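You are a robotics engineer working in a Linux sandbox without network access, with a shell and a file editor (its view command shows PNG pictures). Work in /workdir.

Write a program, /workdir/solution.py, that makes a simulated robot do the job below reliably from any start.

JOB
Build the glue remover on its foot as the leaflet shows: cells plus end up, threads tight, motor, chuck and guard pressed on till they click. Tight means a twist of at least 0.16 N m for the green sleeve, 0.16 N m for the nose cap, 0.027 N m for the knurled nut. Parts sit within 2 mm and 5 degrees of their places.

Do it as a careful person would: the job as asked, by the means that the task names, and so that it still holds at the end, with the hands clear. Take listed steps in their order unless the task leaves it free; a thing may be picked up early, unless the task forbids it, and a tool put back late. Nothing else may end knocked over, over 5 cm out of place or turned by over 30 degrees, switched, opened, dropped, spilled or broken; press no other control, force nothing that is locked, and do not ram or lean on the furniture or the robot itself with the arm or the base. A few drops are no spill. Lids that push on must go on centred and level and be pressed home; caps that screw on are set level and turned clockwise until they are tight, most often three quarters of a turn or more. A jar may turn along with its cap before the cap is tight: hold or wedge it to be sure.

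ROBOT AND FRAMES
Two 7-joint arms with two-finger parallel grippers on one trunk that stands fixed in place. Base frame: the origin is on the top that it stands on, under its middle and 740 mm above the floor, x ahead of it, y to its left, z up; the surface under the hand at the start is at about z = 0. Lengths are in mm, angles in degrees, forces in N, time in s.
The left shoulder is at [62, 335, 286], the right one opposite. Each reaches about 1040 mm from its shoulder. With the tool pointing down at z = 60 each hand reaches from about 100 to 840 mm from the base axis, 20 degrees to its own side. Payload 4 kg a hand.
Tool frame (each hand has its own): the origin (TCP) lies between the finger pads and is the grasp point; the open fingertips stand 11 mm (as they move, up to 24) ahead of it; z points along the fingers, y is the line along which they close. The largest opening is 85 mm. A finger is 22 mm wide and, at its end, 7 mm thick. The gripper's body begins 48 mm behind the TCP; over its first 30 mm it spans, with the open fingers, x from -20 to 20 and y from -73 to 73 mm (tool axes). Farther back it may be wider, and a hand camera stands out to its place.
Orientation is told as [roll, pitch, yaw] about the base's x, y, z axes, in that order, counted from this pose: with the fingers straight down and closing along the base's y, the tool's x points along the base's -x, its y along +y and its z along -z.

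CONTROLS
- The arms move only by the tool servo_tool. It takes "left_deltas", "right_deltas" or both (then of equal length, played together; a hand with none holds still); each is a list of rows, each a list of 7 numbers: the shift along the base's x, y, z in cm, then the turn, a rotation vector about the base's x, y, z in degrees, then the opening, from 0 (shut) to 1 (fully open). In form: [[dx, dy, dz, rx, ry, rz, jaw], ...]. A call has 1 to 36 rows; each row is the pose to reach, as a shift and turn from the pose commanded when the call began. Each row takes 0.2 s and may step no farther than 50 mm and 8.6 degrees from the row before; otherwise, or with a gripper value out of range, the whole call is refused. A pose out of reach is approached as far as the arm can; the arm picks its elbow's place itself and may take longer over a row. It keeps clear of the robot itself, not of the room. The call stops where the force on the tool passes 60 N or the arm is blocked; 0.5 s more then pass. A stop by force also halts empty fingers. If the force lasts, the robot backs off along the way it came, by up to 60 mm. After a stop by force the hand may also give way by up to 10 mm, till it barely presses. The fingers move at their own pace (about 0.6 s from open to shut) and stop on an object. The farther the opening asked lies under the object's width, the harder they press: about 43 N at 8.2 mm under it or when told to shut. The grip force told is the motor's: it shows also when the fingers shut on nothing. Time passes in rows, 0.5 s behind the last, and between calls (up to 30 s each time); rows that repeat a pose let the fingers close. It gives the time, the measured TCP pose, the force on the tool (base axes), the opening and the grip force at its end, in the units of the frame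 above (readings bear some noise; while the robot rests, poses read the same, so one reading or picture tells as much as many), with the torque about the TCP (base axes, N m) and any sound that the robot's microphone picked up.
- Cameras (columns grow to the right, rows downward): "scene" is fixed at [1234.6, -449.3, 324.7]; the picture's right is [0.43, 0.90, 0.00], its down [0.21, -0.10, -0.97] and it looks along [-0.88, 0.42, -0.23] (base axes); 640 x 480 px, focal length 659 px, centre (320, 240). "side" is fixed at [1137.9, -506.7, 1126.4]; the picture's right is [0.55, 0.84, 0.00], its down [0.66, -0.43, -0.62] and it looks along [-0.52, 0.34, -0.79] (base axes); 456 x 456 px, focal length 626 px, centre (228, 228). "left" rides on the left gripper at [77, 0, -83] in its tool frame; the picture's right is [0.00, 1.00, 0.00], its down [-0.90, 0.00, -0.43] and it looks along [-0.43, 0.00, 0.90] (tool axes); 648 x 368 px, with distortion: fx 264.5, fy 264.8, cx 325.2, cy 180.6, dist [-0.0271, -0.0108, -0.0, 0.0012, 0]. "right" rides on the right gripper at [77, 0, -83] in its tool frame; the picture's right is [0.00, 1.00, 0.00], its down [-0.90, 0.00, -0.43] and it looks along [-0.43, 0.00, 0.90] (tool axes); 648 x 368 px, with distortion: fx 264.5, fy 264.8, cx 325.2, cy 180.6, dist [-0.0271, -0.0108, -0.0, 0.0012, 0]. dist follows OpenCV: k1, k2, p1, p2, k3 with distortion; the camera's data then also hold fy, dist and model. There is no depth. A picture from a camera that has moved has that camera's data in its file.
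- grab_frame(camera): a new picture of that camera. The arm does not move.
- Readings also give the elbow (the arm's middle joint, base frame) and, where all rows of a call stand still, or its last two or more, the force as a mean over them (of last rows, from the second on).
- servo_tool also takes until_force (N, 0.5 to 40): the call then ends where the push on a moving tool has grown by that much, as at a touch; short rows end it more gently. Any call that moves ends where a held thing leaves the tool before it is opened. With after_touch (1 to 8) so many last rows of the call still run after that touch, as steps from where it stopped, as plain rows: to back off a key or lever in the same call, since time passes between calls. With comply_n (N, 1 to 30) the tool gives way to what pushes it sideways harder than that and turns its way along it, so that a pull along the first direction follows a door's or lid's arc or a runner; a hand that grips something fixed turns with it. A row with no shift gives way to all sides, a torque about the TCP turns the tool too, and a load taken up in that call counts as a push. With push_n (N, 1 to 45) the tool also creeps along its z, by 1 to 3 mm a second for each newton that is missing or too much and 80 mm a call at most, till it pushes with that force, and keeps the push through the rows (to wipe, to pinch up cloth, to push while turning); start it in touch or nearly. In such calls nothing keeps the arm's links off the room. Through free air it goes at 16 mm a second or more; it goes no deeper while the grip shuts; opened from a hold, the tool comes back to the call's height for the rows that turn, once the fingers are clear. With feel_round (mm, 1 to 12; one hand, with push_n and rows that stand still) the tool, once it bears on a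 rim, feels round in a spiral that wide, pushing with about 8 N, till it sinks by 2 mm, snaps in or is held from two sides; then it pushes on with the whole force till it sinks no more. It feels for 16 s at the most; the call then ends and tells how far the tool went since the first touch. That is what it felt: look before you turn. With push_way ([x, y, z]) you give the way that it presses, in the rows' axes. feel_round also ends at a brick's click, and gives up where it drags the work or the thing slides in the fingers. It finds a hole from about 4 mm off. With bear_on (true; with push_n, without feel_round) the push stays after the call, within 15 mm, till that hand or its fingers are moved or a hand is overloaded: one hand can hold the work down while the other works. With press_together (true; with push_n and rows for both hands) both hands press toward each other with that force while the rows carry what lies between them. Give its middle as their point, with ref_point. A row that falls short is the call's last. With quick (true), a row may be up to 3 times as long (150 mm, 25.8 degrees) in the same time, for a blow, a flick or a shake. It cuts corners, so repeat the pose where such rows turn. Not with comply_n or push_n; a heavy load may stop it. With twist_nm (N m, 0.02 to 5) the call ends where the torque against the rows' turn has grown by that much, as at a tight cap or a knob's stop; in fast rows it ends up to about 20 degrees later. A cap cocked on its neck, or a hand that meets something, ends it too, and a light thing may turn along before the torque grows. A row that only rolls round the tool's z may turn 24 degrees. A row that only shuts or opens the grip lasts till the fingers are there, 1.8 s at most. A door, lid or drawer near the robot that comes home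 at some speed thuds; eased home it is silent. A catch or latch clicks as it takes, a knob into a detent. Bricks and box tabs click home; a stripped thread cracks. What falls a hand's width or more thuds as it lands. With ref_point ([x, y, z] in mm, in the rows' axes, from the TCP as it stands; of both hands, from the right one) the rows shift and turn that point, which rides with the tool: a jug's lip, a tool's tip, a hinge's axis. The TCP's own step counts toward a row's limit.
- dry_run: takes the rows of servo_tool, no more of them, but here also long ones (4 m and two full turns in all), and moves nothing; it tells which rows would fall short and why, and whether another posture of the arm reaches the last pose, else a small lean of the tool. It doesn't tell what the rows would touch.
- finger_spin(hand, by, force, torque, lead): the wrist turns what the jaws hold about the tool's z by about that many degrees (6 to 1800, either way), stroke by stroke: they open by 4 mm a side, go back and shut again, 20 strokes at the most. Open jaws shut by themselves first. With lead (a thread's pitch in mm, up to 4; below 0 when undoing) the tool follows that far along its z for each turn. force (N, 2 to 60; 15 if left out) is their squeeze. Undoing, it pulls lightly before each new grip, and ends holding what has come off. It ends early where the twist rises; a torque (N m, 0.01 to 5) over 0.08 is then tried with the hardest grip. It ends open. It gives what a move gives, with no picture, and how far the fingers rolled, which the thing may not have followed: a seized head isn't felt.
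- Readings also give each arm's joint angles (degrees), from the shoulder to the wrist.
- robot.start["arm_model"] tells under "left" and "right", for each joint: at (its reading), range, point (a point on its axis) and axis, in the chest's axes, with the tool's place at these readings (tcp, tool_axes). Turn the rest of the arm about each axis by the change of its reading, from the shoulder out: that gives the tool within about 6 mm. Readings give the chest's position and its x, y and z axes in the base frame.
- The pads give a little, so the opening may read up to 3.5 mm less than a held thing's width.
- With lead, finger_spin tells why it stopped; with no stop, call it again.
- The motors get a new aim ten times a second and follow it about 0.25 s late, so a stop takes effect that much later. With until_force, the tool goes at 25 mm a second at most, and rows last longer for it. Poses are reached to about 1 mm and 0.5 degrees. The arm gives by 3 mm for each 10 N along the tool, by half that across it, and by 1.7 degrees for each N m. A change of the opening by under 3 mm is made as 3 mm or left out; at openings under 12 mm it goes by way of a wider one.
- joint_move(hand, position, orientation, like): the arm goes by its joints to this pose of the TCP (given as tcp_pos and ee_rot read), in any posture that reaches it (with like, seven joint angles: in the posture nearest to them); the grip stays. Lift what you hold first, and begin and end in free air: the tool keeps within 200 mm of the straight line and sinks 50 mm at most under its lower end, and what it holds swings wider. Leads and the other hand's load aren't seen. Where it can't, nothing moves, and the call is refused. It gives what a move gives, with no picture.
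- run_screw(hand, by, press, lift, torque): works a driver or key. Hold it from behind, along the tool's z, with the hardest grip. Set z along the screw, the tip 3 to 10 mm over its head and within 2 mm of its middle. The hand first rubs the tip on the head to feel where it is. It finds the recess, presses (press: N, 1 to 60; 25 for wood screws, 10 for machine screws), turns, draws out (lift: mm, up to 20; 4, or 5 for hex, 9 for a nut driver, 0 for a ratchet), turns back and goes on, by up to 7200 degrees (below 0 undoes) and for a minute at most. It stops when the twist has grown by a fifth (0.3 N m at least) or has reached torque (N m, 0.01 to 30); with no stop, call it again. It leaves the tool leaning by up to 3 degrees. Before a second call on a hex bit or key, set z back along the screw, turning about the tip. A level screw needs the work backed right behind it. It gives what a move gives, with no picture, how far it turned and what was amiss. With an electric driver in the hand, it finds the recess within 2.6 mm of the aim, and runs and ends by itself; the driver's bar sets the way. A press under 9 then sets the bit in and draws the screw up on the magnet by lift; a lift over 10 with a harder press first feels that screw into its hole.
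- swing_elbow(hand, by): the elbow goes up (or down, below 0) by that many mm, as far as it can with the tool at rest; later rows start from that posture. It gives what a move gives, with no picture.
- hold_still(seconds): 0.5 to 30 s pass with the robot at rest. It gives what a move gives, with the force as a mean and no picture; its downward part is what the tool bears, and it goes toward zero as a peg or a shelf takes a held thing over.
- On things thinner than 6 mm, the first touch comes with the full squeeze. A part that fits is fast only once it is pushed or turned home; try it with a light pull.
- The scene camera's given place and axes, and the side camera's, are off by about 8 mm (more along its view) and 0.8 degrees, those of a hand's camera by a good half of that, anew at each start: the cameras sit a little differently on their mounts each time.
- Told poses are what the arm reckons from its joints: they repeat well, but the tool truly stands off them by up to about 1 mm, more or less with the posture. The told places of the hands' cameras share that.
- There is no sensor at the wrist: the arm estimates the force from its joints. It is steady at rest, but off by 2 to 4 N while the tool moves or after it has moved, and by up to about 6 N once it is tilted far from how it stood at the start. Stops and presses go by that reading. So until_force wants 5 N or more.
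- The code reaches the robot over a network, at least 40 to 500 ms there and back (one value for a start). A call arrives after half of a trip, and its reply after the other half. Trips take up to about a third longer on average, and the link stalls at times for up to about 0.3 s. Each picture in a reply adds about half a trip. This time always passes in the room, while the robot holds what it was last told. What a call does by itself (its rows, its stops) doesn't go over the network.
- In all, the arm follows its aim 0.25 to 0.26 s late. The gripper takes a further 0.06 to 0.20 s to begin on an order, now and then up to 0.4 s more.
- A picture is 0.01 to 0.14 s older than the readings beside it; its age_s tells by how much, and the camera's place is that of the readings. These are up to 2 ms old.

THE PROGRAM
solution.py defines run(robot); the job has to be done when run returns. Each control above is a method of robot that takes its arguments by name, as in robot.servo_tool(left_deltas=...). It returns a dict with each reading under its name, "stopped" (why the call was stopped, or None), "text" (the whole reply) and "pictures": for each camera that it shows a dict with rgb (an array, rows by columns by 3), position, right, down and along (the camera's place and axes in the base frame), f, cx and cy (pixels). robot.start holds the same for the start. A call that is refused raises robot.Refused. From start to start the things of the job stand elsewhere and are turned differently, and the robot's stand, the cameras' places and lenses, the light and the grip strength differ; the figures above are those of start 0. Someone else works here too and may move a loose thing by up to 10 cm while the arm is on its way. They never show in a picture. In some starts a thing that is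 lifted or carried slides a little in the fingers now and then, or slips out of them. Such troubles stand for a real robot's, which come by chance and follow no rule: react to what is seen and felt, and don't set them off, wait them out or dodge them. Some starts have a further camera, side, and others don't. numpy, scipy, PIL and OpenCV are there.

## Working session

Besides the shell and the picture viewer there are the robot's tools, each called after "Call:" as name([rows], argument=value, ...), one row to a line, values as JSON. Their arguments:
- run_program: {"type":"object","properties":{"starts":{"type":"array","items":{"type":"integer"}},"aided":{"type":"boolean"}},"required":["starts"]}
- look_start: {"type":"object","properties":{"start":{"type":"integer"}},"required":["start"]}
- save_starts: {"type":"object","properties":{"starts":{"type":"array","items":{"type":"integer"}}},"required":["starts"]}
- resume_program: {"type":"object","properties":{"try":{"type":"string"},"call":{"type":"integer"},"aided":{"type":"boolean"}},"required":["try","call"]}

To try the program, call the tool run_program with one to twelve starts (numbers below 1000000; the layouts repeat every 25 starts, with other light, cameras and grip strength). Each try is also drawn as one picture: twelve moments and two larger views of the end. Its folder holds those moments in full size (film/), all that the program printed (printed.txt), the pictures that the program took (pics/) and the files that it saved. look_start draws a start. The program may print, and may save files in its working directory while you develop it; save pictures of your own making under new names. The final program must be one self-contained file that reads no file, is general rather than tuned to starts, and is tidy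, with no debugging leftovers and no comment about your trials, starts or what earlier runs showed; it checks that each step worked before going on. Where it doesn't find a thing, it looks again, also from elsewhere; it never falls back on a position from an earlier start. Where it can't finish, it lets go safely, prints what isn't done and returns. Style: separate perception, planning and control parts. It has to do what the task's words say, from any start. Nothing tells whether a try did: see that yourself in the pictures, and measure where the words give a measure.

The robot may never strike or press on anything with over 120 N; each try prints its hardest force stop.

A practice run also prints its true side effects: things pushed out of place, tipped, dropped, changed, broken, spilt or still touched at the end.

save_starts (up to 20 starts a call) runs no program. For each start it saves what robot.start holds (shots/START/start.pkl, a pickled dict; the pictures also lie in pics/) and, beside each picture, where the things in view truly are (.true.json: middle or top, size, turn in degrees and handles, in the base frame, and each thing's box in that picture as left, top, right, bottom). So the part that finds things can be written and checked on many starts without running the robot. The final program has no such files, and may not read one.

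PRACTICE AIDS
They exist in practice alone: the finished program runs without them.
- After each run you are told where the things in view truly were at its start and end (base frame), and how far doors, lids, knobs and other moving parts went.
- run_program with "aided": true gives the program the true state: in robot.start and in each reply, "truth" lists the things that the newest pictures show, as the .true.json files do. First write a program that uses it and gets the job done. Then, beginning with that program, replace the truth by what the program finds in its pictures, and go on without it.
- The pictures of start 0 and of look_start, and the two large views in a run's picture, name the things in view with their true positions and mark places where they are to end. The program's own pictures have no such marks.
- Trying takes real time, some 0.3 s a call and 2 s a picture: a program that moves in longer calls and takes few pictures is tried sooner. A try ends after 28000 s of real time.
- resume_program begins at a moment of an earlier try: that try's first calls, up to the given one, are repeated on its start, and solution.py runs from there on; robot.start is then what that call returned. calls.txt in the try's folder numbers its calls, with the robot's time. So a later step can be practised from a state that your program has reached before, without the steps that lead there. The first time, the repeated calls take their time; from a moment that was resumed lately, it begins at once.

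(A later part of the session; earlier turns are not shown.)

```bash
cd /workdir; cat src/30_vision.py src/35_search.py
```

```text
# ======================================================================================
# Perception: pictures, and fitting shapes to them
# ======================================================================================

def fingertip(width):
    """How far the fingertips stand ahead of the TCP at this opening."""
    return 24.3 - 57.3 + np.sqrt(57.3 ** 2 - (width / 2 - 5) ** 2)


def finger_boxes(width):
    """Lower and upper corners of boxes round the hand's +y half, in the tool frame."""
    tip, inner = fingertip(width), width / 2
    return np.array([[[-11.8, inner - 0.6, tip - 40], [11.8, inner + 14.5, tip + 1]],
                     [[-20, inner - 5, tip - 62], [20, inner + 34, tip - 35]],
                     [[-24, -1, -110], [24, 76, -44]]])


def tints_of(rgb):
    """log(R/G), log(B/G) and the log of the brightness of each pixel."""
    level = np.log(cv2.GaussianBlur(np.asarray(rgb, np.float32)[..., :3], (0, 0), 0.6) + 4)
    return np.dstack([level[..., 0] - level[..., 1], level[..., 2] - level[..., 1], level.mean(2)])


def mat_tint(rgb):
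    """The blue mat's tint in a picture, which tells the camera's colour cast and gain."""
    tint, pixels = np.array([-0.21, 0.2, 4.65], np.float32), tints_of(rgb)[::3, ::3].reshape(-1, 3)
    for radius in (0.16, 0.1, 0.06, 0.05):
        near = norm(pixels[:, :2] - tint[:2]) < radius
        if near.sum() > 100:
            tint = np.median(pixels[near], 0)
    return tint


class View:
    """A picture with its camera. For a hand camera, tool and width tell where the fingers are."""

    def __init__(self, picture, mount=None, tool=None, width=None, mat=None):
        axes = np.array([picture["right"], picture["down"], picture["along"]], float).T
        self.told = Pose(picture["position"], Rotation.from_matrix(axes).as_matrix())
        self.camera = self.told if mount is None else self.told @ mount
        self.focal = np.array([picture["f"], picture.get("fy", picture["f"])], float)
        self.centre = np.array([picture["cx"], picture["cy"]], float)
        self.lens = np.array(picture.get("dist", np.zeros(5)), float)
        self.rgb = np.asarray(picture["rgb"])[..., :3].astype(np.float32)
        self.size = np.array(self.rgb.shape[1::-1])
        self.tool, self.width = tool, width
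        self.mat = mat_tint(self.rgb) if mat is None else mat
        self._slopes, self._densities = {}, {}

    def _distort(self, xy):
        k1, k2, p1, p2, k3 = self.lens[:5]
        x, y = xy[..., 0], xy[..., 1]
        r2 = np.minimum(x * x + y * y, 3.0)
        gain = 1 + r2 * (k1 + r2 * (k2 + r2 * k3))
        return np.stack([x * gain + 2 * p1 * x * y + p2 * (r2 + 2 * x * x),
                         y * gain + p1 * (r2 + 2 * y * y) + 2 * p2 * x * y], -1)

    def project(self, points, camera=None):
        local = (camera or self.camera).local(points)
        return self._distort(local[..., :2] / np.maximum(local[..., 2:], 1.0)) * self.focal + self.centre

    def rays(self, pixels):
        seen = (np.asarray(pixels, float) - self.centre) / self.focal
        xy = seen.copy()
        for _ in range(8):
            xy += seen - self._distort(xy)
        return unit(np.concatenate([xy, np.ones_like(xy[..., :1])], -1) @ self.camera.R.T)

    def at_height(self, pixels, z):
        rays = self.rays(pixels)
        return self.camera.p + rays * ((z - self.camera.p[2]) / np.minimum(rays[..., 2:], -1e-3))

    def jacobian(self, points):
        """Pixels per mm of shift, for each point: (n, 2, 3)."""
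        here = self.project(points)
        return np.stack([self.project(points + 0.1 * e) - here for e in np.eye(3)], -1) / 0.1

    def scale(self, point):
        """Pixels per mm at a point."""
        return self.focal[0] / np.maximum(self.camera.local(point)[..., 2], 1.0)

    def sees(self, points, border=4):
        """Which points lie in the picture and aren't behind the hand."""
        pixels = self.project(points)
        seen = ((pixels > border) & (pixels < self.size - 1 - border)).all(-1) & (self.camera.local(points)[:, 2] > 20)
        if self.tool is not None:
            eye = self.tool.local(self.camera.p)
            for mirror in ([1, 1, 1], [1, -1, 1]):
                ray = (self.tool.local(points) - eye) * mirror
                ray[np.abs(ray) < 1e-6] = 1e-6
                cuts = (finger_boxes(self.width)[:, :, None] - eye * mirror) / ray
                enter, leave = cuts.min(1).max(-1), cuts.max(1).min(-1)
                seen &= ~((enter < leave) & (enter < 1) & (leave > 0)).any(0)
        return seen

    def uncovered(self, things):
        """A mask of the pixels that show neither the hand nor these things."""
        grid = np.dstack(np.meshgrid(*(np.arange(1.5, n, 4) for n in self.size)))
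        mask = self.sees(self.camera.p + 300 * self.rays(grid.reshape(-1, 2)), 0).reshape(grid.shape[:2])
        mask = cv2.resize(mask.astype(np.uint8), tuple(self.size), interpolation=cv2.INTER_NEAREST)
        for shape, pose in things:
            local = self.camera.local(pose(shape.points))
            ahead = local[:, 2] > 0.4 * norm(local)
            if ahead.sum() > 2:
                hull = cv2.convexHull(np.round(self.project(pose(shape.points[ahead]))).astype(np.int32))
                cv2.fillConvexPoly(mask, hull, 0)
                cv2.polylines(mask, [hull], True, 0, 3)
        return mask.astype(np.float32)

    def _density(self, colour):
        """How likely each pixel's tint is for a colour, and a level under which it hardly is."""
        if colour not in self._densities:
            tints, rows = tints_of(self.rgb) - self.mat, np.array(TINTS[colour], np.float32)
            peaks = rows[:, 6] / rows[:, 3:6].prod(1)
            density = sum(peak * np.exp(-0.5 * (((tints - row[:3]) / row[3:6]) ** 2).sum(-1))
                          for peak, row in zip(peaks, rows))
            self._densities[colour] = density, 0.012 * (rows[:, 6] @ peaks)
        return self._densities[colour]

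    def likeness(self, colour):
        """For each pixel, the odds (0 to 1) that it shows this colour and not the ground."""
        density, floor = self._density(colour)
        return density / (density + floor + sum(self._density(other)[0] for other in GROUND if other != colour))

    def bareness(self):
        """For each pixel, the odds that it shows the ground."""
        density = sum(self._density(colour)[0] for colour in GROUND)
        return density / (density + 3.0)

    def slopes(self, blur=0.0):
        """Edge strength (0 to 1) times the cosine and sine of twice the edge's normal angle."""
        if blur not in self._slopes:
            if blur:
                self._slopes[blur] = cv2.GaussianBlur(self.slopes(), (0, 0), blur)
            else:
                level = cv2.GaussianBlur(np.log(self.rgb + 18), (0, 0), 0.7)
                grey = level.mean(2, keepdims=True)
                level = 2.0 * (level - grey) + 0.6 * grey
                gx, gy = (cv2.Scharr(level, -1, *d) / 32 for d in ((1, 0), (0, 1)))
                field = np.dstack([(gx * gx - gy * gy).sum(2), 2 * (gx * gy).sum(2)])
                size = np.sqrt(norm(field)) + 1e-6
                ridge = (size / cv2.dilate(size, np.ones((3, 3), np.uint8))) ** 2
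                self._slopes[0.0] = field * (ridge / (size * size + 0.035 ** 2))[..., None]
        return self._slopes[blur]


def sample(image, pixels):
    """Bilinear look-up; pixels has the shape (n, m, 2)."""
    return cv2.remap(image, pixels.astype(np.float32), None, cv2.INTER_LINEAR, borderMode=cv2.BORDER_CONSTANT)


def unhidden(view, points, others):
    seen = view.sees(points)
    for shape, pose in others:
        seen &= ~shape.hides(pose.local(points), pose.local(view.camera.p))
    return seen


def outline_in(view, shape, pose, others=()):
    """The shape's visible edges: points, pixels, normals in the picture and weights."""
    points, tangents, weights = shape.outline(pose.local(view.camera.p))
    points, tangents = pose(points), tangents @ pose.R.T
    seen = unhidden(view, points, others) & (points[:, 2] > -0.5)
    points, tangents, weights = points[seen], tangents[seen], weights[seen]
    pixels = view.project(points)
    along = (view.project(points + 0.1 * tangents) - pixels) / 0.1
    return points, pixels, unit(along) @ [[0, 1], [-1, 0]], weights * norm(along)


def edge_support(view, pixels, normals, blur=0.0):
    """How well edges in the picture agree with these normals; pixels has the shape (n, m, 2)."""
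    double = np.stack([normals[:, 0] ** 2 - normals[:, 1] ** 2, 2 * normals[:, 0] * normals[:, 1]], -1)
    return (sample(view.slopes(blur), pixels) * double[:, None]).sum(-1)


def edge_score(views, shape, pose, others=()):
    got = total = 0.0
    for view in views:
        _, pixels, normals, weights = outline_in(view, shape, pose, others)
        if len(pixels):
            near = pixels[:, None] + np.array([-0.5, 0, 0.5])[:, None] * normals[:, None]
            got += weights @ edge_support(view, near, normals).max(1)
            total += weights.sum()
    return got / (total + 10.0)


def colour_score(views, shape, pose, others=()):
    got = total = 0.0
    for view in views:
        points, colours, weights = shape.skin(pose.local(view.camera.p))
        points = pose(points)
        weights = weights * unhidden(view, points, others) * view.scale(points)
        for colour in set(colours[weights > 0]) - {COLOURS.index("any")}:
            own = colours == colour
            got += weights[own] @ sample(view.likeness(COLOURS[colour]), view.project(points[own])[None])[0]
            total += weights[own].sum()
    return got / (total + 1e-6)


def surround_score(views, shape, pose, others=()):
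    """The share of bare ground just outside a thing's silhouette."""
    got, total = 0.5, 1.0
    for view in views:
        pixels = view.project(pose(shape.points))
        hull = cv2.convexHull(pixels.astype(np.float32))[:, 0]
        edges = np.roll(hull, -1, 0) - hull
        lengths = np.r_[0, np.cumsum(norm(edges))]
        ticks = np.linspace(0, lengths[-1], 48, endpoint=False)
        k = np.searchsorted(lengths, ticks, "right") - 1
        ring = hull[k] + unit(edges[k]) * (ticks - lengths[k])[:, None] \
            + unit(edges[k]) @ [[0, -1], [1, 0]] * (2.5 + 1.5 * view.scale(pose.p))
        seen = unhidden(view, view.at_height(ring, pose(shape.points)[:, 2].min() + 1), others)
        got += sample(view.bareness(), ring[None])[0] @ seen
        total += seen.sum()
    return got / total


def seek(views, shape, pose, span, yaws=(0,), others=()):
    """Slide and turn a pose on the table to where edges and colours roughly agree."""
    shifts = np.array(list(itertools.product(np.linspace(-span, span, 13), np.linspace(-span, span, 13), [0])))
    options = []
    for yaw in yaws:
        turned, score = pose.turned(turn(Z * yaw), pose(shape.middle)), -0.01 * norm(shifts) / span
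        for view in views:
            points, pixels, normals, weights = outline_in(view, shape, turned, others)
            if len(points):
                moved = pixels[:, None] + (view.jacobian(points) @ shifts.T).transpose(0, 2, 1)
                score = score + 2 * weights @ edge_support(view, moved, normals, 1.5) / weights.sum()
            points, colours, weights = shape.skin(turned.local(view.camera.p))
            for colour in set(colours) - {COLOURS.index("any")}:
                own = np.flatnonzero(colours == colour)[::3]
                moved = view.project(turned(points[own])[:, None] + shifts)
                score = score + weights[own] @ sample(view.likeness(COLOURS[colour]), moved) * 3 / weights.sum()
        options.append((score.max(), turned.shifted(shifts[score.argmax()])))
    return max(options, key=lambda option: option[0])[1]


def nearest_edges(view, pixels, normals, reach):
    """For each pixel, the offset along its normal of the likeliest edge, and that edge's strength."""
    step = 0.5
    offsets = np.arange(-reach - 1, reach + 1.01, step)
    tangents = normals @ [[0, 1], [-1, 0]]
    line = pixels[:, None] + offsets[:, None] * normals[:, None]
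    colour = sum(sample(view.rgb, line + side * tangents[:, None]) for side in (-0.7, 0, 0.7)) / 3
    slope = norm(colour[:, 2:] - colour[:, :-2]) / (np.sqrt(colour[:, 1:-1].mean((1, 2)))[:, None] + 4)
    slope = gaussian_filter1d(slope, 0.8, axis=1, mode="nearest")
    mid, low, high, offsets = slope[:, 1:-1], slope[:, :-2], slope[:, 2:], offsets[2:-2]
    strength = mid * mid / (mid * mid + 0.7 ** 2) * ((mid >= low) & (mid > high))
    best = (strength * np.sqrt(mid) * np.exp(-(offsets / reach) ** 2)).argmax(1)
    rows = np.arange(len(best))
    mid, low, high = mid[rows, best], low[rows, best], high[rows, best]
    return offsets[best] + step * (0.5 * (high - low) / np.maximum(2 * mid - low - high, 1e-6)).clip(-1, 1), \
        strength[rows, best]


def refine(views, shape, pose, freedom, axes=None, prior=None, others=(), reaches=(4, 3, 2, 2, 1.5, 1.5)):
    """Fit a shape's pose to edges. freedom gives how far it may be expected to shift (3 values)
    and turn (3 values) from the prior pose, along the given axes, about its middle."""
    axes = np.eye(3) if axes is None else axes
    prior = prior or pose
    firmness = 1 / np.maximum(np.array(freedom, float), 1e-3) ** 2
    for reach in reaches:
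        middle = pose(shape.middle)
        rows, misses, weights = [], [], []
        for view in views:
            points, pixels, normals, weight = outline_in(view, shape, pose, others)
            if len(points):
                offset, strength = nearest_edges(view, pixels, normals, reach)
                pull = np.einsum("ni,nij->nj", normals, view.jacobian(points))
                rows.append(np.hstack([pull @ axes, np.radians(np.cross(points - middle, pull)) @ axes]))
                misses.append(offset)
                weights.append(weight * strength / 8)
        if not rows:
            break
        rows, misses, weights = np.vstack(rows), np.concatenate(misses), np.concatenate(weights)
        drift = np.r_[(middle - prior(shape.middle)) @ axes, rotvec(pose.R @ prior.R.T) @ axes]
        step = np.zeros(6)
        for width in reach * np.array([1.0, 0.6, 0.4, 0.3]):
            trust = weights / (1 + ((misses - rows @ step) / width) ** 2) ** 2 / 0.3 ** 2
            step = np.linalg.solve((rows.T * trust) @ rows + np.diag(firmness),
                                   (rows.T * trust) @ misses - firmness * drift)
        pose = pose.turned(turn(axes @ step[3:]), middle).shifted(axes @ step[:3])
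    return pose
# ======================================================================================
# Perception: searching the table for things
# ======================================================================================

GRAIN = 2.0


def plan_grid(frame, low, high):
    """A grid of points on the table, between two corners given in a frame."""
    x, y = np.meshgrid(*(np.arange(a, b, GRAIN) for a, b in zip(low, high)))
    return frame(np.dstack([x, y, 0 * x]))


def plan_evidence(views, masks, colours, points):
    """How much the pictures show these colours at each point of a grid."""
    got, total = np.zeros(points.shape[:2], np.float32), 1e-2
    for view, mask in zip(views, masks):
        pixels, local = view.project(points), view.camera.local(points)
        weight = sample(mask, pixels) * (local[..., 2] > 0.5 * norm(local)) * (view.focal[0] / norm(local)) ** 2
        got += weight * sample(np.max([view.likeness(colour) for colour in colours], 0), pixels)
        total = total + weight
    return got / total


def footprint(points):
    """A filter that answers to a patch in the form of these points, with nothing round it."""
    half = int(norm(points[:, :2]).max() / GRAIN) + 6
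    fine = np.zeros((8 * half + 4, 8 * half + 4), np.uint8)
    for x, y in np.round(points[:, :2] * 4 / GRAIN + 4 * half + 1.5).astype(int):
        fine[y, x] = 1
    gap = int(np.clip(half, 9, 31)) // 2 * 2 + 1
    fine = cv2.morphologyEx(fine, cv2.MORPH_CLOSE, np.ones((gap, gap), np.uint8))
    ring = cv2.dilate(fine, cv2.getStructuringElement(cv2.MORPH_ELLIPSE, (33, 33))) - fine
    return cv2.resize((fine / fine.sum() - 0.8 * ring / ring.sum()).astype(np.float32) * 16, None, fx=0.25, fy=0.25,
                      interpolation=cv2.INTER_AREA)


def patches(layers, grid, yaws, count):
    """The likeliest places and yaws of a thing. Each layer is a plan of evidence and the points that it should show."""
    answers = np.array([sum(cv2.filter2D(evidence, -1, footprint(points @ turn(Z * yaw).T),
                                         borderType=cv2.BORDER_CONSTANT) for evidence, points in layers) for yaw in yaws])
    best, found = answers.max(0), []
    for _ in range(count):
        row, col = np.unravel_index(best.argmax(), best.shape)
        if best[row, col] < 0.12:
            break
        found.append((grid[row, col], heading(grid[0, 1] - grid[0, 0]) + yaws[answers[:, row, col].argmax()]))
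        cv2.circle(best, (int(col), int(row)), int(norm(layers[0][1][:, :2]).max() / GRAIN) + 3, 0, -1)
    return found


def best_views(views, shape, pose, others=(), count=3):
    """The views that show most of a thing, and largest."""
    points = pose(shape.points[::max(1, len(shape.points) // 40)])
    shown = np.array([unhidden(view, points, others).mean() for view in views])
    worth = shown ** 2 * [view.scale(pose.p) for view in views]
    return [views[k] for k in np.argsort(-worth)[:count] if shown[k] > 0.4 and worth[k] > 0.4 * worth.max()]


def rating(views, shape, pose, others=()):
    """How well the pictures agree with a thing at this pose, from 0 to 1."""
    return max(edge_score(views, shape, pose, others), 0.0) * colour_score(views, shape, pose, others) ** 0.5


def settle(views, shape, pose, freedom, others=()):
    """Fit a guessed pose to the views that show it best. Gives its rating and the pose."""
    views = best_views(views, shape, pose, others)
    pose = refine(views, shape, pose, freedom, others=others, reaches=(5, 3.5, 2.5, 2, 1.5))
    return rating(views, shape, pose, others), pose


def search_foot(view, grid):
    """The foot's rating and pose, but for a half turn."""
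    mask = view.uncovered([])
    layers = [(plan_evidence([view], [mask], ("metal", "black"), grid + Z * PLATE_TOP), FOOT.points),
              (plan_evidence([view], [mask], ("black",), grid + Z * 24), FOOT.points[FOOT.points[:, 2] > 20])]
    fits = [settle([view], FOOT, upright(p, yaw), [12, 12, 0, 0, 0, 5])
            for p, yaw in patches(layers, grid, np.arange(0, 180, 6), 4)]
    return max(fits, key=lambda fit: fit[0], default=(0.0, None))


def fit_foot_freely(view, expected):
    """The foot's rating and pose in a close picture from a camera whose place is still unsure."""
    guesses = [expected]
    _, found = search_foot(view, plan_grid(expected, (-150, -150), (150, 150)))
    if found is not None:
        found = upright(found.p, expected.yaw + wrap(found.yaw - expected.yaw, 180))
        guesses += [found.shifted(unit(found.p - view.camera.p) * depth) for depth in range(-24, 25, 8)]
    return max((settle([view], FOOT, guess, [8, 8, 8, 1, 1, 3]) for guess in guesses), key=lambda fit: fit[0])


def facing_mat(views, foot):
    """The foot's pose turned so that its y points across the wide part of the mat."""
    def mat_behind(frame):
        grid = plan_grid(frame, (-400, 125), (400, 200))
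        return plan_evidence(views, [view.uncovered([]) for view in views], ("mat",), grid).mean()

    return max((foot, foot.turned(turn(Z * 180))), key=mat_behind)


def search_leaflet(views, foot):
    """The leaflet's rating and pose, from the line where it meets the mat behind the foot."""
    grid = plan_grid(foot, (-480, 40), (480, 400))
    mat = plan_evidence(views, [view.uncovered([]) for view in views], ("mat",), grid)
    paper = plan_evidence(views, [view.uncovered([]) for view in views], ("white", "metal"), grid + Z * 10)
    along, across = np.meshgrid(np.arange(-130, 131) * GRAIN, np.arange(-80, 81) * GRAIN)
    best = []
    for yaw in range(-30, 31, 2):
        x, y, _ = np.moveaxis(np.dstack([along, across, 0 * along]) @ turn(Z * yaw), -1, 0)
        front, face = (np.abs(x) < 210) & (y < 0) & (y > -25), (np.abs(x) < 210) & (y > 4) & (y < 30)
        answer = sum(cv2.filter2D(plan, -1, (strip / strip.sum()).astype(np.float32), borderType=cv2.BORDER_CONSTANT)
                     for plan, strip in ((mat, front), (paper, face)))
        at = np.unravel_index(answer.argmax(), answer.shape)
        best.append((answer[at], upright(grid[at], foot.yaw + yaw) @ Pose(-Y * LEAFLET.low[1])))
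    answer, pose = max(best, key=lambda found: found[0])
    return answer / 2, refine(views, LEAFLET, pose, [25, 8, 0, 0, 0, 2], foot.R, reaches=(14, 10, 7, 5))


def screw_pixels(view, foot):
    """The dark sockets of the foot's screws in a picture, as (index, pixel)."""
    grey, found = np.log(view.rgb.mean(2) + 10), []
    for index, screw in enumerate(foot(SCREWS)):
        if view.sees(screw + 6 * np.array([X, Y, -X, -Y]), 8).all():
            size, guess = view.scale(screw), view.project(screw)
            dip = cv2.GaussianBlur(grey, (0, 0), 1.7 * size) - cv2.GaussianBlur(grey, (0, 0), 0.9 * size)
            offsets = np.dstack(np.meshgrid(*[np.linspace(-2.5, 2.5, 101) * size] * 2))
            depth = cv2.remap(dip, (guess + offsets).astype(np.float32), None, cv2.INTER_CUBIC)
            if depth.max() > 0.04:
                weight = np.maximum(depth - 0.7 * depth.max(), 0)
                found.append((index, guess + (offsets * weight[..., None]).sum((0, 1)) / weight.sum()))
    return found


def solve_mount(sightings, foot):
    """How a hand's camera sits off its told place, and the foot's pose, from sightings of the screws
    as (view, index, pixel). Also gives the typical miss in pixels."""
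    def unpack(x):
        return Pose(x[:3], turn(x[3:6])), upright(np.r_[foot.p[:2], MAT_TOP] + x[6:9], foot.yaw + x[9])

    def misses(x):
        mount, place = unpack(x)
        return np.concatenate([view.project(place(SCREWS[index]), view.told @ mount) - pixel
                               for view, index, pixel in sightings])

    expected = np.array([6, 6, 6, 0.5, 0.5, 0.5, 30, 30, 0.15, 5])
    x = np.zeros(10)
    for width in (3.0, 0.6):
        x = least_squares(lambda x: np.r_[misses(x), 0.4 * x / expected], x, loss="soft_l1", f_scale=width).x
    return *unpack(x), float(np.median(np.abs(misses(x))))


def turned_to_marks(views, shape, pose, others=()):
    """Find the turn about its axis at which a round part's holes or pins fit the pictures."""
    options = [pose @ upright((0, 0, 0), yaw) for yaw in range(-90, 90, 5)]
    scores = np.array([edge_score(views, shape, option, others) for option in options])
    return refine(views, shape, options[scores.argmax()], [1, 1, 0, 0, 0, 4], others=others, reaches=(2, 1.5, 1.5))


def fit_resting(views, part, pose, others=(), span=0.0):
    """Fit a part that rests on a top. Gives its rating and pose."""
    shape, lying = part.shape, way_of(pose) == "side"
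    views = best_views(views, shape, pose, others)
    if span:
        pose = seek(views, shape, pose, span, (-18, -9, 0, 9, 18) if lying else (0,), others)
    score, pose = settle(views, shape, pose, [6, 6, 0, 0, 0, 10 * lying], others)
    if part.keyed and score > 0.1:
        pose = turned_to_marks(views, shape, pose, others)
        score = rating(views, shape, pose, others)
    return score * (0.3 + 0.7 * surround_score(views, shape, pose, others)), pose
```

```bash
cd /workdir; cat src/40_scene.py src/50_kinematics.py src/60_planning.py
```

```text
class Scene:
    """Where the things are, as far as the pictures have shown."""

    def __init__(self, views, shoulders):
        grid = plan_grid(Pose(), (100, -450), (900, 450))
        self.foot_rating, self.foot = max((search_foot(view, grid) for view in views), key=lambda fit: fit[0])
        self.posts = [(POST, Pose([*p[:2], 0])) for p in [*shoulders, np.zeros(3)]]
        self.block, self.loose, self.built = None, {}, {}
        if self.foot is not None:
            self.foot = facing_mat(views, self.foot)
            self.leaflet = max((search_leaflet([view], self.foot) for view in views), key=lambda fit: fit[0])[1]

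    def things(self, but=None):
        """All that stands on the table, as (shape, pose)."""
        return [(FOOT, self.foot), (LEAFLET, self.leaflet), (LEAFLET_STAND, self.leaflet)] \
            + [(BLOCK, self.block)] * (self.block is not None) \
            + [(part.shape, pose) for part, pose in {**self.loose, **self.built}.items() if part is not but]

    def walls(self):
        """The walls, as (normal, offset): the room is where normal @ point < offset."""
        behind, left = self.foot.R[:, 1], -self.foot.R[:, 0]
        return [(behind, behind @ self.foot.p + TABLE_HIGH[1]), (left, left @ self.foot.p - TABLE_LOW[0])]

    def ground(self, points):
        """These points, moved to the top of whatever is under them."""
        points = np.array(points, float)
        points[..., 2] = MAT_TOP
        for shape, pose, top in ((FOOT, self.foot, PLATE_TOP), (BLOCK, self.block, BLOCK_TOP)):
            if pose is not None:
                points[..., 2] += top * (np.abs(pose.local(points)[..., :2]) < shape.high[:2]).all(-1)
        return points

    def _block_fits(self, views, grid):
        masks = [view.uncovered(self.things()[:3] + self.posts) for view in views]
        evidence = plan_evidence(views, masks, ("block", "pine"), grid + Z * BLOCK_TOP)
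        return [settle(views, BLOCK, upright(p * [1, 1, 0] + Z * MAT_TOP, yaw), [8, 8, 0, 0, 0, 4])
                for p, yaw in patches([(evidence, BLOCK.points)], grid, np.arange(0, 180, 4), 2)]

    def _guesses(self, part, views, grid):
        """Poses at which the colours in the pictures suggest a part."""
        if part.stand is not None and self.block is not None:
            for yaw in (0, 180):
                yield self.block @ upright((0, 0, 0), yaw) @ Pose(part.stand)
        masks = [view.uncovered([thing for thing in self.things(part) if thing[0] is not BLOCK] + self.posts)
                 for view in views]
        for way, yaws in (("up", [0]), ("side", np.arange(0, 360, 15)))[:1 + part.rolls]:
            rest = part.resting(way)
            evidence = plan_evidence(views, masks, part.colours, self.ground(grid) + Z * rest(Z * part.centre)[2])
            for p, yaw in patches([(evidence, rest(part.shape.points))], grid, yaws, 3):
                yield part.resting(way, self.ground(p), yaw)

    def near(self, point, but=None):
        """The things that might hide something at this point."""
        return [(shape, pose) for shape, pose in self.things(but)
                if shape not in (LEAFLET, LEAFLET_STAND) and norm((pose(shape.middle) - point)[:2]) < shape.reach + 70]
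# ======================================================================================
# Planning: the arms' kinematics and what they have to keep clear of
# ======================================================================================

def turns_about(axis, degrees):
    """One rotation matrix for each angle."""
    K = np.cross(np.eye(3), axis)
    angle = np.radians(degrees)[:, None, None]
    return np.eye(3) + np.sin(angle) * K + (1 - np.cos(angle)) * (K @ K)


def zyz_angles(R, branch):
    """Euler angles z, y, z of each matrix; the middle one has the sign of branch."""
    return np.degrees([np.arctan2(branch * R[:, 1, 2], branch * R[:, 0, 2]),
                       branch * np.arccos(R[:, 2, 2].clip(-1, 1)),
                       np.arctan2(branch * R[:, 2, 1], -branch * R[:, 2, 0])]).T


def stacked(poses):
    return np.array([pose.p for pose in poses]), np.array([pose.R for pose in poses])


class Chain:
    """Kinematics of one arm. All methods work on many postures at once."""

    HAND_BALLS = np.array([[0, 0, -260, 44], [0, 0, -210, 42], [0, 0, -160, 42], [0, 0, -115, 44], [0, 0, -80, 46],
                           [74, 0, -97, 32], [58, 22, -154, 34], [58, -22, -154, 34], [-42, 0, -92, 30],
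                           [0, 52, -75, 30], [0, -52, -75, 30], [0, 54, -38, 28], [0, -54, -38, 28],
                           [0, 46, -2, 20], [0, -46, -2, 20], [0, 0, 5, 24]], float)
    LINK_BALLS = [(1, 3, share, radius) for share, radius in ((0.2, 62), (0.4, 52), (0.6, 52), (0.8, 60), (1, 68))] \
        + [(3, 5, share, radius) for share, radius in ((0.25, 58), (0.5, 48), (0.75, 48), (1, 54))]

    def __init__(self, start, side):
        model = start["arm_model"][side]
        chest = Pose(start["chest position"], np.array(start["chest axes"]).T)
        self.at = np.array(model["at"], float)
        self.low, self.high = np.array(model["range"], float).T
        self.points, self.axes = chest(model["point"]), unit(np.array(model["axis"]) @ chest.R.T)
        self.tool = chest @ Pose(model["tcp"], Rotation.from_matrix(np.array(model["tool_axes"]).T).as_matrix())
        p, R, joints, axes = self.forward(np.zeros(7))
        self.straight_tool, self.sense = R[0], np.sign(axes[0, :, 1] + axes[0, :, 2])
        self.shoulder = np.array([*joints[0, 0, :2], joints[0, 1, 2]])
        self.upper, self.fore, self.hand = np.diff([*joints[0, [1, 3, 5], 2], p[0, 2]])
        self.base = np.array([[*self.shoulder[:2], z, r] for z, r in ((40, 54), (110, 54), (190, 56), (280, 66))])
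        self.radii = np.array([ball[3] for ball in self.LINK_BALLS] + list(self.HAND_BALLS[:, 3]))

    def forward(self, q):
        """The tool's place and axes, and a point on each joint and its axis."""
        q = np.atleast_2d(q)
        R, shift, joints, axes = np.tile(np.eye(3), (len(q), 1, 1)), np.zeros((len(q), 3)), [], []
        for j in range(7):
            joints.append(R @ self.points[j] + shift)
            axes.append(R @ self.axes[j])
            R = R @ turns_about(self.axes[j], q[:, j] - self.at[j])
            shift = joints[-1] - R @ self.points[j]
        return R @ self.tool.p + shift, R @ self.tool.R, np.stack(joints, 1), np.stack(axes, 1)

    def pose(self, q):
        p, R, _, _ = self.forward(q)
        return Pose(p[0], R[0])

    def balls(self, q):
        """Centres of the balls that cover the links and the hand."""
        p, R, joints, _ = self.forward(q)
        links = [joints[:, a] + share * (joints[:, b] - joints[:, a]) for a, b, share, _ in self.LINK_BALLS]
        return np.concatenate([np.stack(links, 1), p[:, None] + self.HAND_BALLS[:, :3] @ R.transpose(0, 2, 1)], 1)

    def solve(self, p, R, q, steps=6):
        """Move postures the least that brings the tool to the poses; also tells which got there."""
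        q = np.array(np.atleast_2d(q), float)
        for step in range(steps + 1):
            at, axes_at, joints, axes = self.forward(q)
            error = np.hstack([(p - at) / 300, Rotation.from_matrix(R @ axes_at.transpose(0, 2, 1)).as_rotvec()])
            if step < steps:
                J = np.concatenate([np.cross(axes, at[:, None] - joints) / 300, axes], 2)
                move = (J @ np.linalg.solve(J.transpose(0, 2, 1) @ J + 3e-4 * np.eye(6), error[..., None]))[..., 0]
                q += np.degrees(move * np.minimum(1, 0.35 / np.abs(move).max(1, keepdims=True).clip(1e-9)))
        return q, norm(error) < 1.0 / 300

    def slack(self, q):
        """Degrees from each posture to the nearest end of a joint; a stretched elbow is an end."""
        return np.minimum(np.minimum(q - self.low, self.high - q).min(-1), q[..., 3] - 14)

    def postures(self, poses, swivels=(0, -20, 20, -40, 40, -62, 62, -85, 85)):
        """All postures for these tool poses, as (index of the pose, joint angles)."""
        p, R = stacked(poses)
        line = p - R[:, :, 2] * self.hand - self.shoulder
        span = norm(line)
        near = np.flatnonzero((span < self.upper + self.fore - 3) & (span > 235))
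        index, swivel = np.repeat(near, len(swivels)), np.radians(np.tile(swivels, len(near)))[:, None]
        if not len(index):
            return index, np.zeros((0, 7))
        along, span = unit(line[index]), span[index, None]
        lift = np.arccos((self.upper ** 2 + span ** 2 - self.fore ** 2) / (2 * self.upper * span))
        up = unit(Z - along * along[:, 2:] + 1e-6)
        upper = along * np.cos(lift) + (up * np.cos(swivel) + np.cross(along, up) * np.sin(swivel)) * np.sin(lift)
        fore = unit(line[index] - upper * self.upper)
        hinge = unit(np.cross(upper, fore))
        shoulder = np.stack([np.cross(hinge, upper), hinge, upper], -1)
        elbow = np.degrees(np.arccos((upper * fore).sum(1).clip(-1, 1)))
        wrist = (shoulder @ turns_about(Y, elbow)).transpose(0, 2, 1) @ R[index] @ self.straight_tool.T
        q = np.vstack([np.c_[zyz_angles(shoulder, a), elbow, zyz_angles(wrist, b)] for a in (1, -1) for b in (1, -1)])
        index, q = np.tile(index, 4), q * self.sense
        keep = (self.slack(q) > -3) & (np.abs(q[:, 0]) < 135) & (np.abs(q[:, 2]) < 140)
        if not keep.any():
            return index[keep], q[keep]
        index = index[keep]
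        q, reached = self.solve(p[index], R[index], q[keep], 3)
        keep = reached & (self.slack(q) > 2)
        return index[keep], q[keep]

    def awkwardness(self, q):
        """A cost for postures: joints near their ends, a low elbow, a wrist bent the other way."""
        room = np.minimum(q - self.low, self.high - q)
        elbow = self.forward(q)[2][:, 3]
        return (np.maximum(0, 1 - room / [30, 20, 30, 18, 35, 20, 35]) ** 2).sum(1) * 2 \
            + np.maximum(0, 620 - elbow[:, 2]) / 400 + np.abs(q[:, 2]) / 200 + np.abs(q[:, 4]) / 300 \
            + 0.3 * (q[:, 5] < 0) + np.maximum(0, 35 - q[:, 3]) / 30


def hand_boxes(width, opening):
    """Boxes (lower and upper corners) round a hand whose fingers move between two widths."""
    tip, short, inner, outer = fingertip(width), fingertip(opening), width / 2, opening / 2
    half = [[[-11, inner, short - 38], [11, outer + 7.5, tip]],
            [[-11, inner + 6, short - 38], [11, outer + 14, tip - 5]],
            [[-19, inner - 4, short - 58], [19, outer + 33, tip - 36]],
            [[-20, 0, -98], [20, max(outer + 33, 66), -46]]]
    boxes = half + [[[a[0], -b[1], a[2]], [b[0], -a[1], b[2]]] for a, b in half]
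    return np.array(boxes + [[[-38, -42, -310], [38, 42, -60]], [[30, -19, -122], [101, 19, -72]],
                             [[-60, -18, -115], [-30, 18, -69]], [[30, -47, -170], [90, 47, -138]]], float)


def box_gap(boxes, points):
    """Distance from the nearest of the points to the nearest of the boxes."""
    if not len(points):
        return np.inf
    return float(norm(np.maximum(np.maximum(boxes[:, None, 0] - points, points - boxes[:, None, 1]), 0)).min())


def box_corners(boxes):
    return np.concatenate([boxes[:, pick, [0, 1, 2]] for pick in itertools.product((0, 1), repeat=3)])


class Obstacles:
    """The table, walls, the mast, the other arm and the things, as one arm has to avoid them."""

    MAST = np.array([[0, 0, 30, 56], [-15, 0, 105, 72]] + [[-25 - 13.5 * k, 0, 140 + 63 * k, 42] for k in range(13)])

    def __init__(self, chain, walls, other_balls, points):
        self.chain, self.walls, self.points = chain, walls, np.reshape(points, (-1, 3))
        self.fixed = np.vstack([self.MAST, other_balls])
        self.tree = cKDTree(self.points) if len(self.points) else None

    def arm_gap(self, q, with_hand=True, load=None):
        """Clearance of each posture. Without the hand, its nearness to table and things is left to
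        hand_gap. load is a held thing, as a ball (x, y, z, r) in the tool frame."""
        chain, links = self.chain, len(self.chain.LINK_BALLS)
        centres, radii = chain.balls(q), chain.radii
        if load is not None:
            p, R, _, _ = chain.forward(q)
            centres, radii = np.concatenate([centres, (p + R @ load[:3])[:, None]], 1), np.r_[radii, load[3]]
        gaps = (norm(centres[:, :, None] - self.fixed[:, :3]) - self.fixed[:, 3]).min(2) - radii
        for normal, offset in self.walls:
            gaps = np.minimum(gaps, offset - centres @ normal - radii)
        own = np.concatenate([np.broadcast_to(chain.base[:, :3], (len(centres), 4, 3)), centres[:, :3]], 1)
        own_gaps = (norm(centres[:, :, None] - own[:, None]) - np.r_[chain.base[:, 3], radii[:3]]).min(2) - radii
        gaps[:, links - 1:] = np.minimum(gaps, own_gaps)[:, links - 1:]
        count = len(radii) if with_hand else links + 2
        near = centres[:, :count, 2]
        if self.tree is not None:
            near = np.minimum(near, self.tree.query(centres[:, :count], distance_upper_bound=140)[0])
        gaps[:, :count] = np.minimum(gaps[:, :count], near - radii[:count])
        return gaps.min(1)

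    def hand_gap(self, poses, boxes):
        """The least clearance between the things and the hand's boxes at these tool poses."""
        gap = np.inf
        for pose in poses:
            local = pose.local(self.points)
            local = local[(np.abs(local[:, :2]) < 125).all(1) & (local[:, 2] < 110) & (local[:, 2] > -330)]
            gap = min(gap, box_gap(boxes, local))
        return gap

    def route(self, start, goal, load=None):
        """Postures that lead from start to goal in straight, free joint moves, or None."""
        ends = self.arm_gap(np.array([start, goal]), load=load)

        def free(a, b):
            q = np.linspace(a, b, int(np.abs(b - a).max() / 2.5) + 2)
            needed = np.minimum(28.0, np.minimum(ends[0] - 3 + 0.6 * norm(q - start), ends[1] - 3 + 0.6 * norm(q - goal)))
            return bool((self.arm_gap(q, load=load) > needed).all())

        if free(start, goal):
            return [goal]
        random = np.random.default_rng(0)
        trees = [[[start]], [[goal]]]
        for spread in np.linspace(12, 70, 24):
            vias = start + random.uniform(0, 1, (60, 1)) * (goal - start) + random.normal(0, spread, (60, 7))
            vias = vias[self.chain.slack(vias) > 3]
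            vias = vias[self.arm_gap(vias, load=load) > 35] if len(vias) else vias
            for via in sorted(vias, key=lambda v: norm(v - start) + norm(v - goal))[:8]:
                joined = []
                for tree in trees:
                    paths = sorted(tree, key=lambda path: norm(path[-1] - via) + 40 * len(path))[:3]
                    path = next((path for path in paths if free(path[-1], via)), None)
                    joined.append(path)
                    if path:
                        tree.append(path + [via])
                if all(joined):
                    return joined[0][1:] + [via] + joined[1][::-1]
        return None
# ======================================================================================
# Planning: where to look from
# ======================================================================================

def viewpoints(camera, target, distance):
    """Tool poses that point the camera at the target, and the camera's direction at each."""
    poses, directions = [], []
    for slant, azimuth in itertools.product((0, 25.5, 42, 58), range(0, 360, 30)):
        R = turn(Z * azimuth) @ turn(-Y * slant) @ np.array([Y, X, -Z]).T
        poses.append(Pose(target - R[:, 2] * distance, R) @ camera.inv())
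        directions.append(R[:, 2])
    return poses, np.array(directions)


def travel(q, other):
    """A cost for the way between postures."""
    change = np.abs(q - other)
    return change.max(-1) / 400 + change.sum(-1) / 1000


def ranked_postures(obstacles, q_now, poses, costs, load=None):
    """Free postures for the poses, best first, as (cost, index of the pose, posture)."""
    index, q = obstacles.chain.postures(poses)
    if not len(index):
        return []
    gap = obstacles.arm_gap(q, load=load)
    cost = costs[index] + obstacles.chain.awkwardness(q) + travel(q, q_now) + np.maximum(0, 25 - gap) / 30
    return [(cost[k], index[k], q[k]) for k in np.argsort(cost) if gap[k] > 6 and cost[k] < 50]


def parking_posture(chain, walls):
    """A posture high above the arm's own base."""
    options = np.array([[swivel, -12, 0, 66, 0, 108, 90] for swivel in (0, -10, 10, -20, 20)], float)
    gaps = Obstacles(chain, walls, np.zeros((0, 4)), []).arm_gap(options)
    return options[np.minimum(gaps, 45).argmax()]


def balls_of(chain, q):
    return np.vstack([np.c_[chain.balls(q)[0], chain.radii], chain.base])
```

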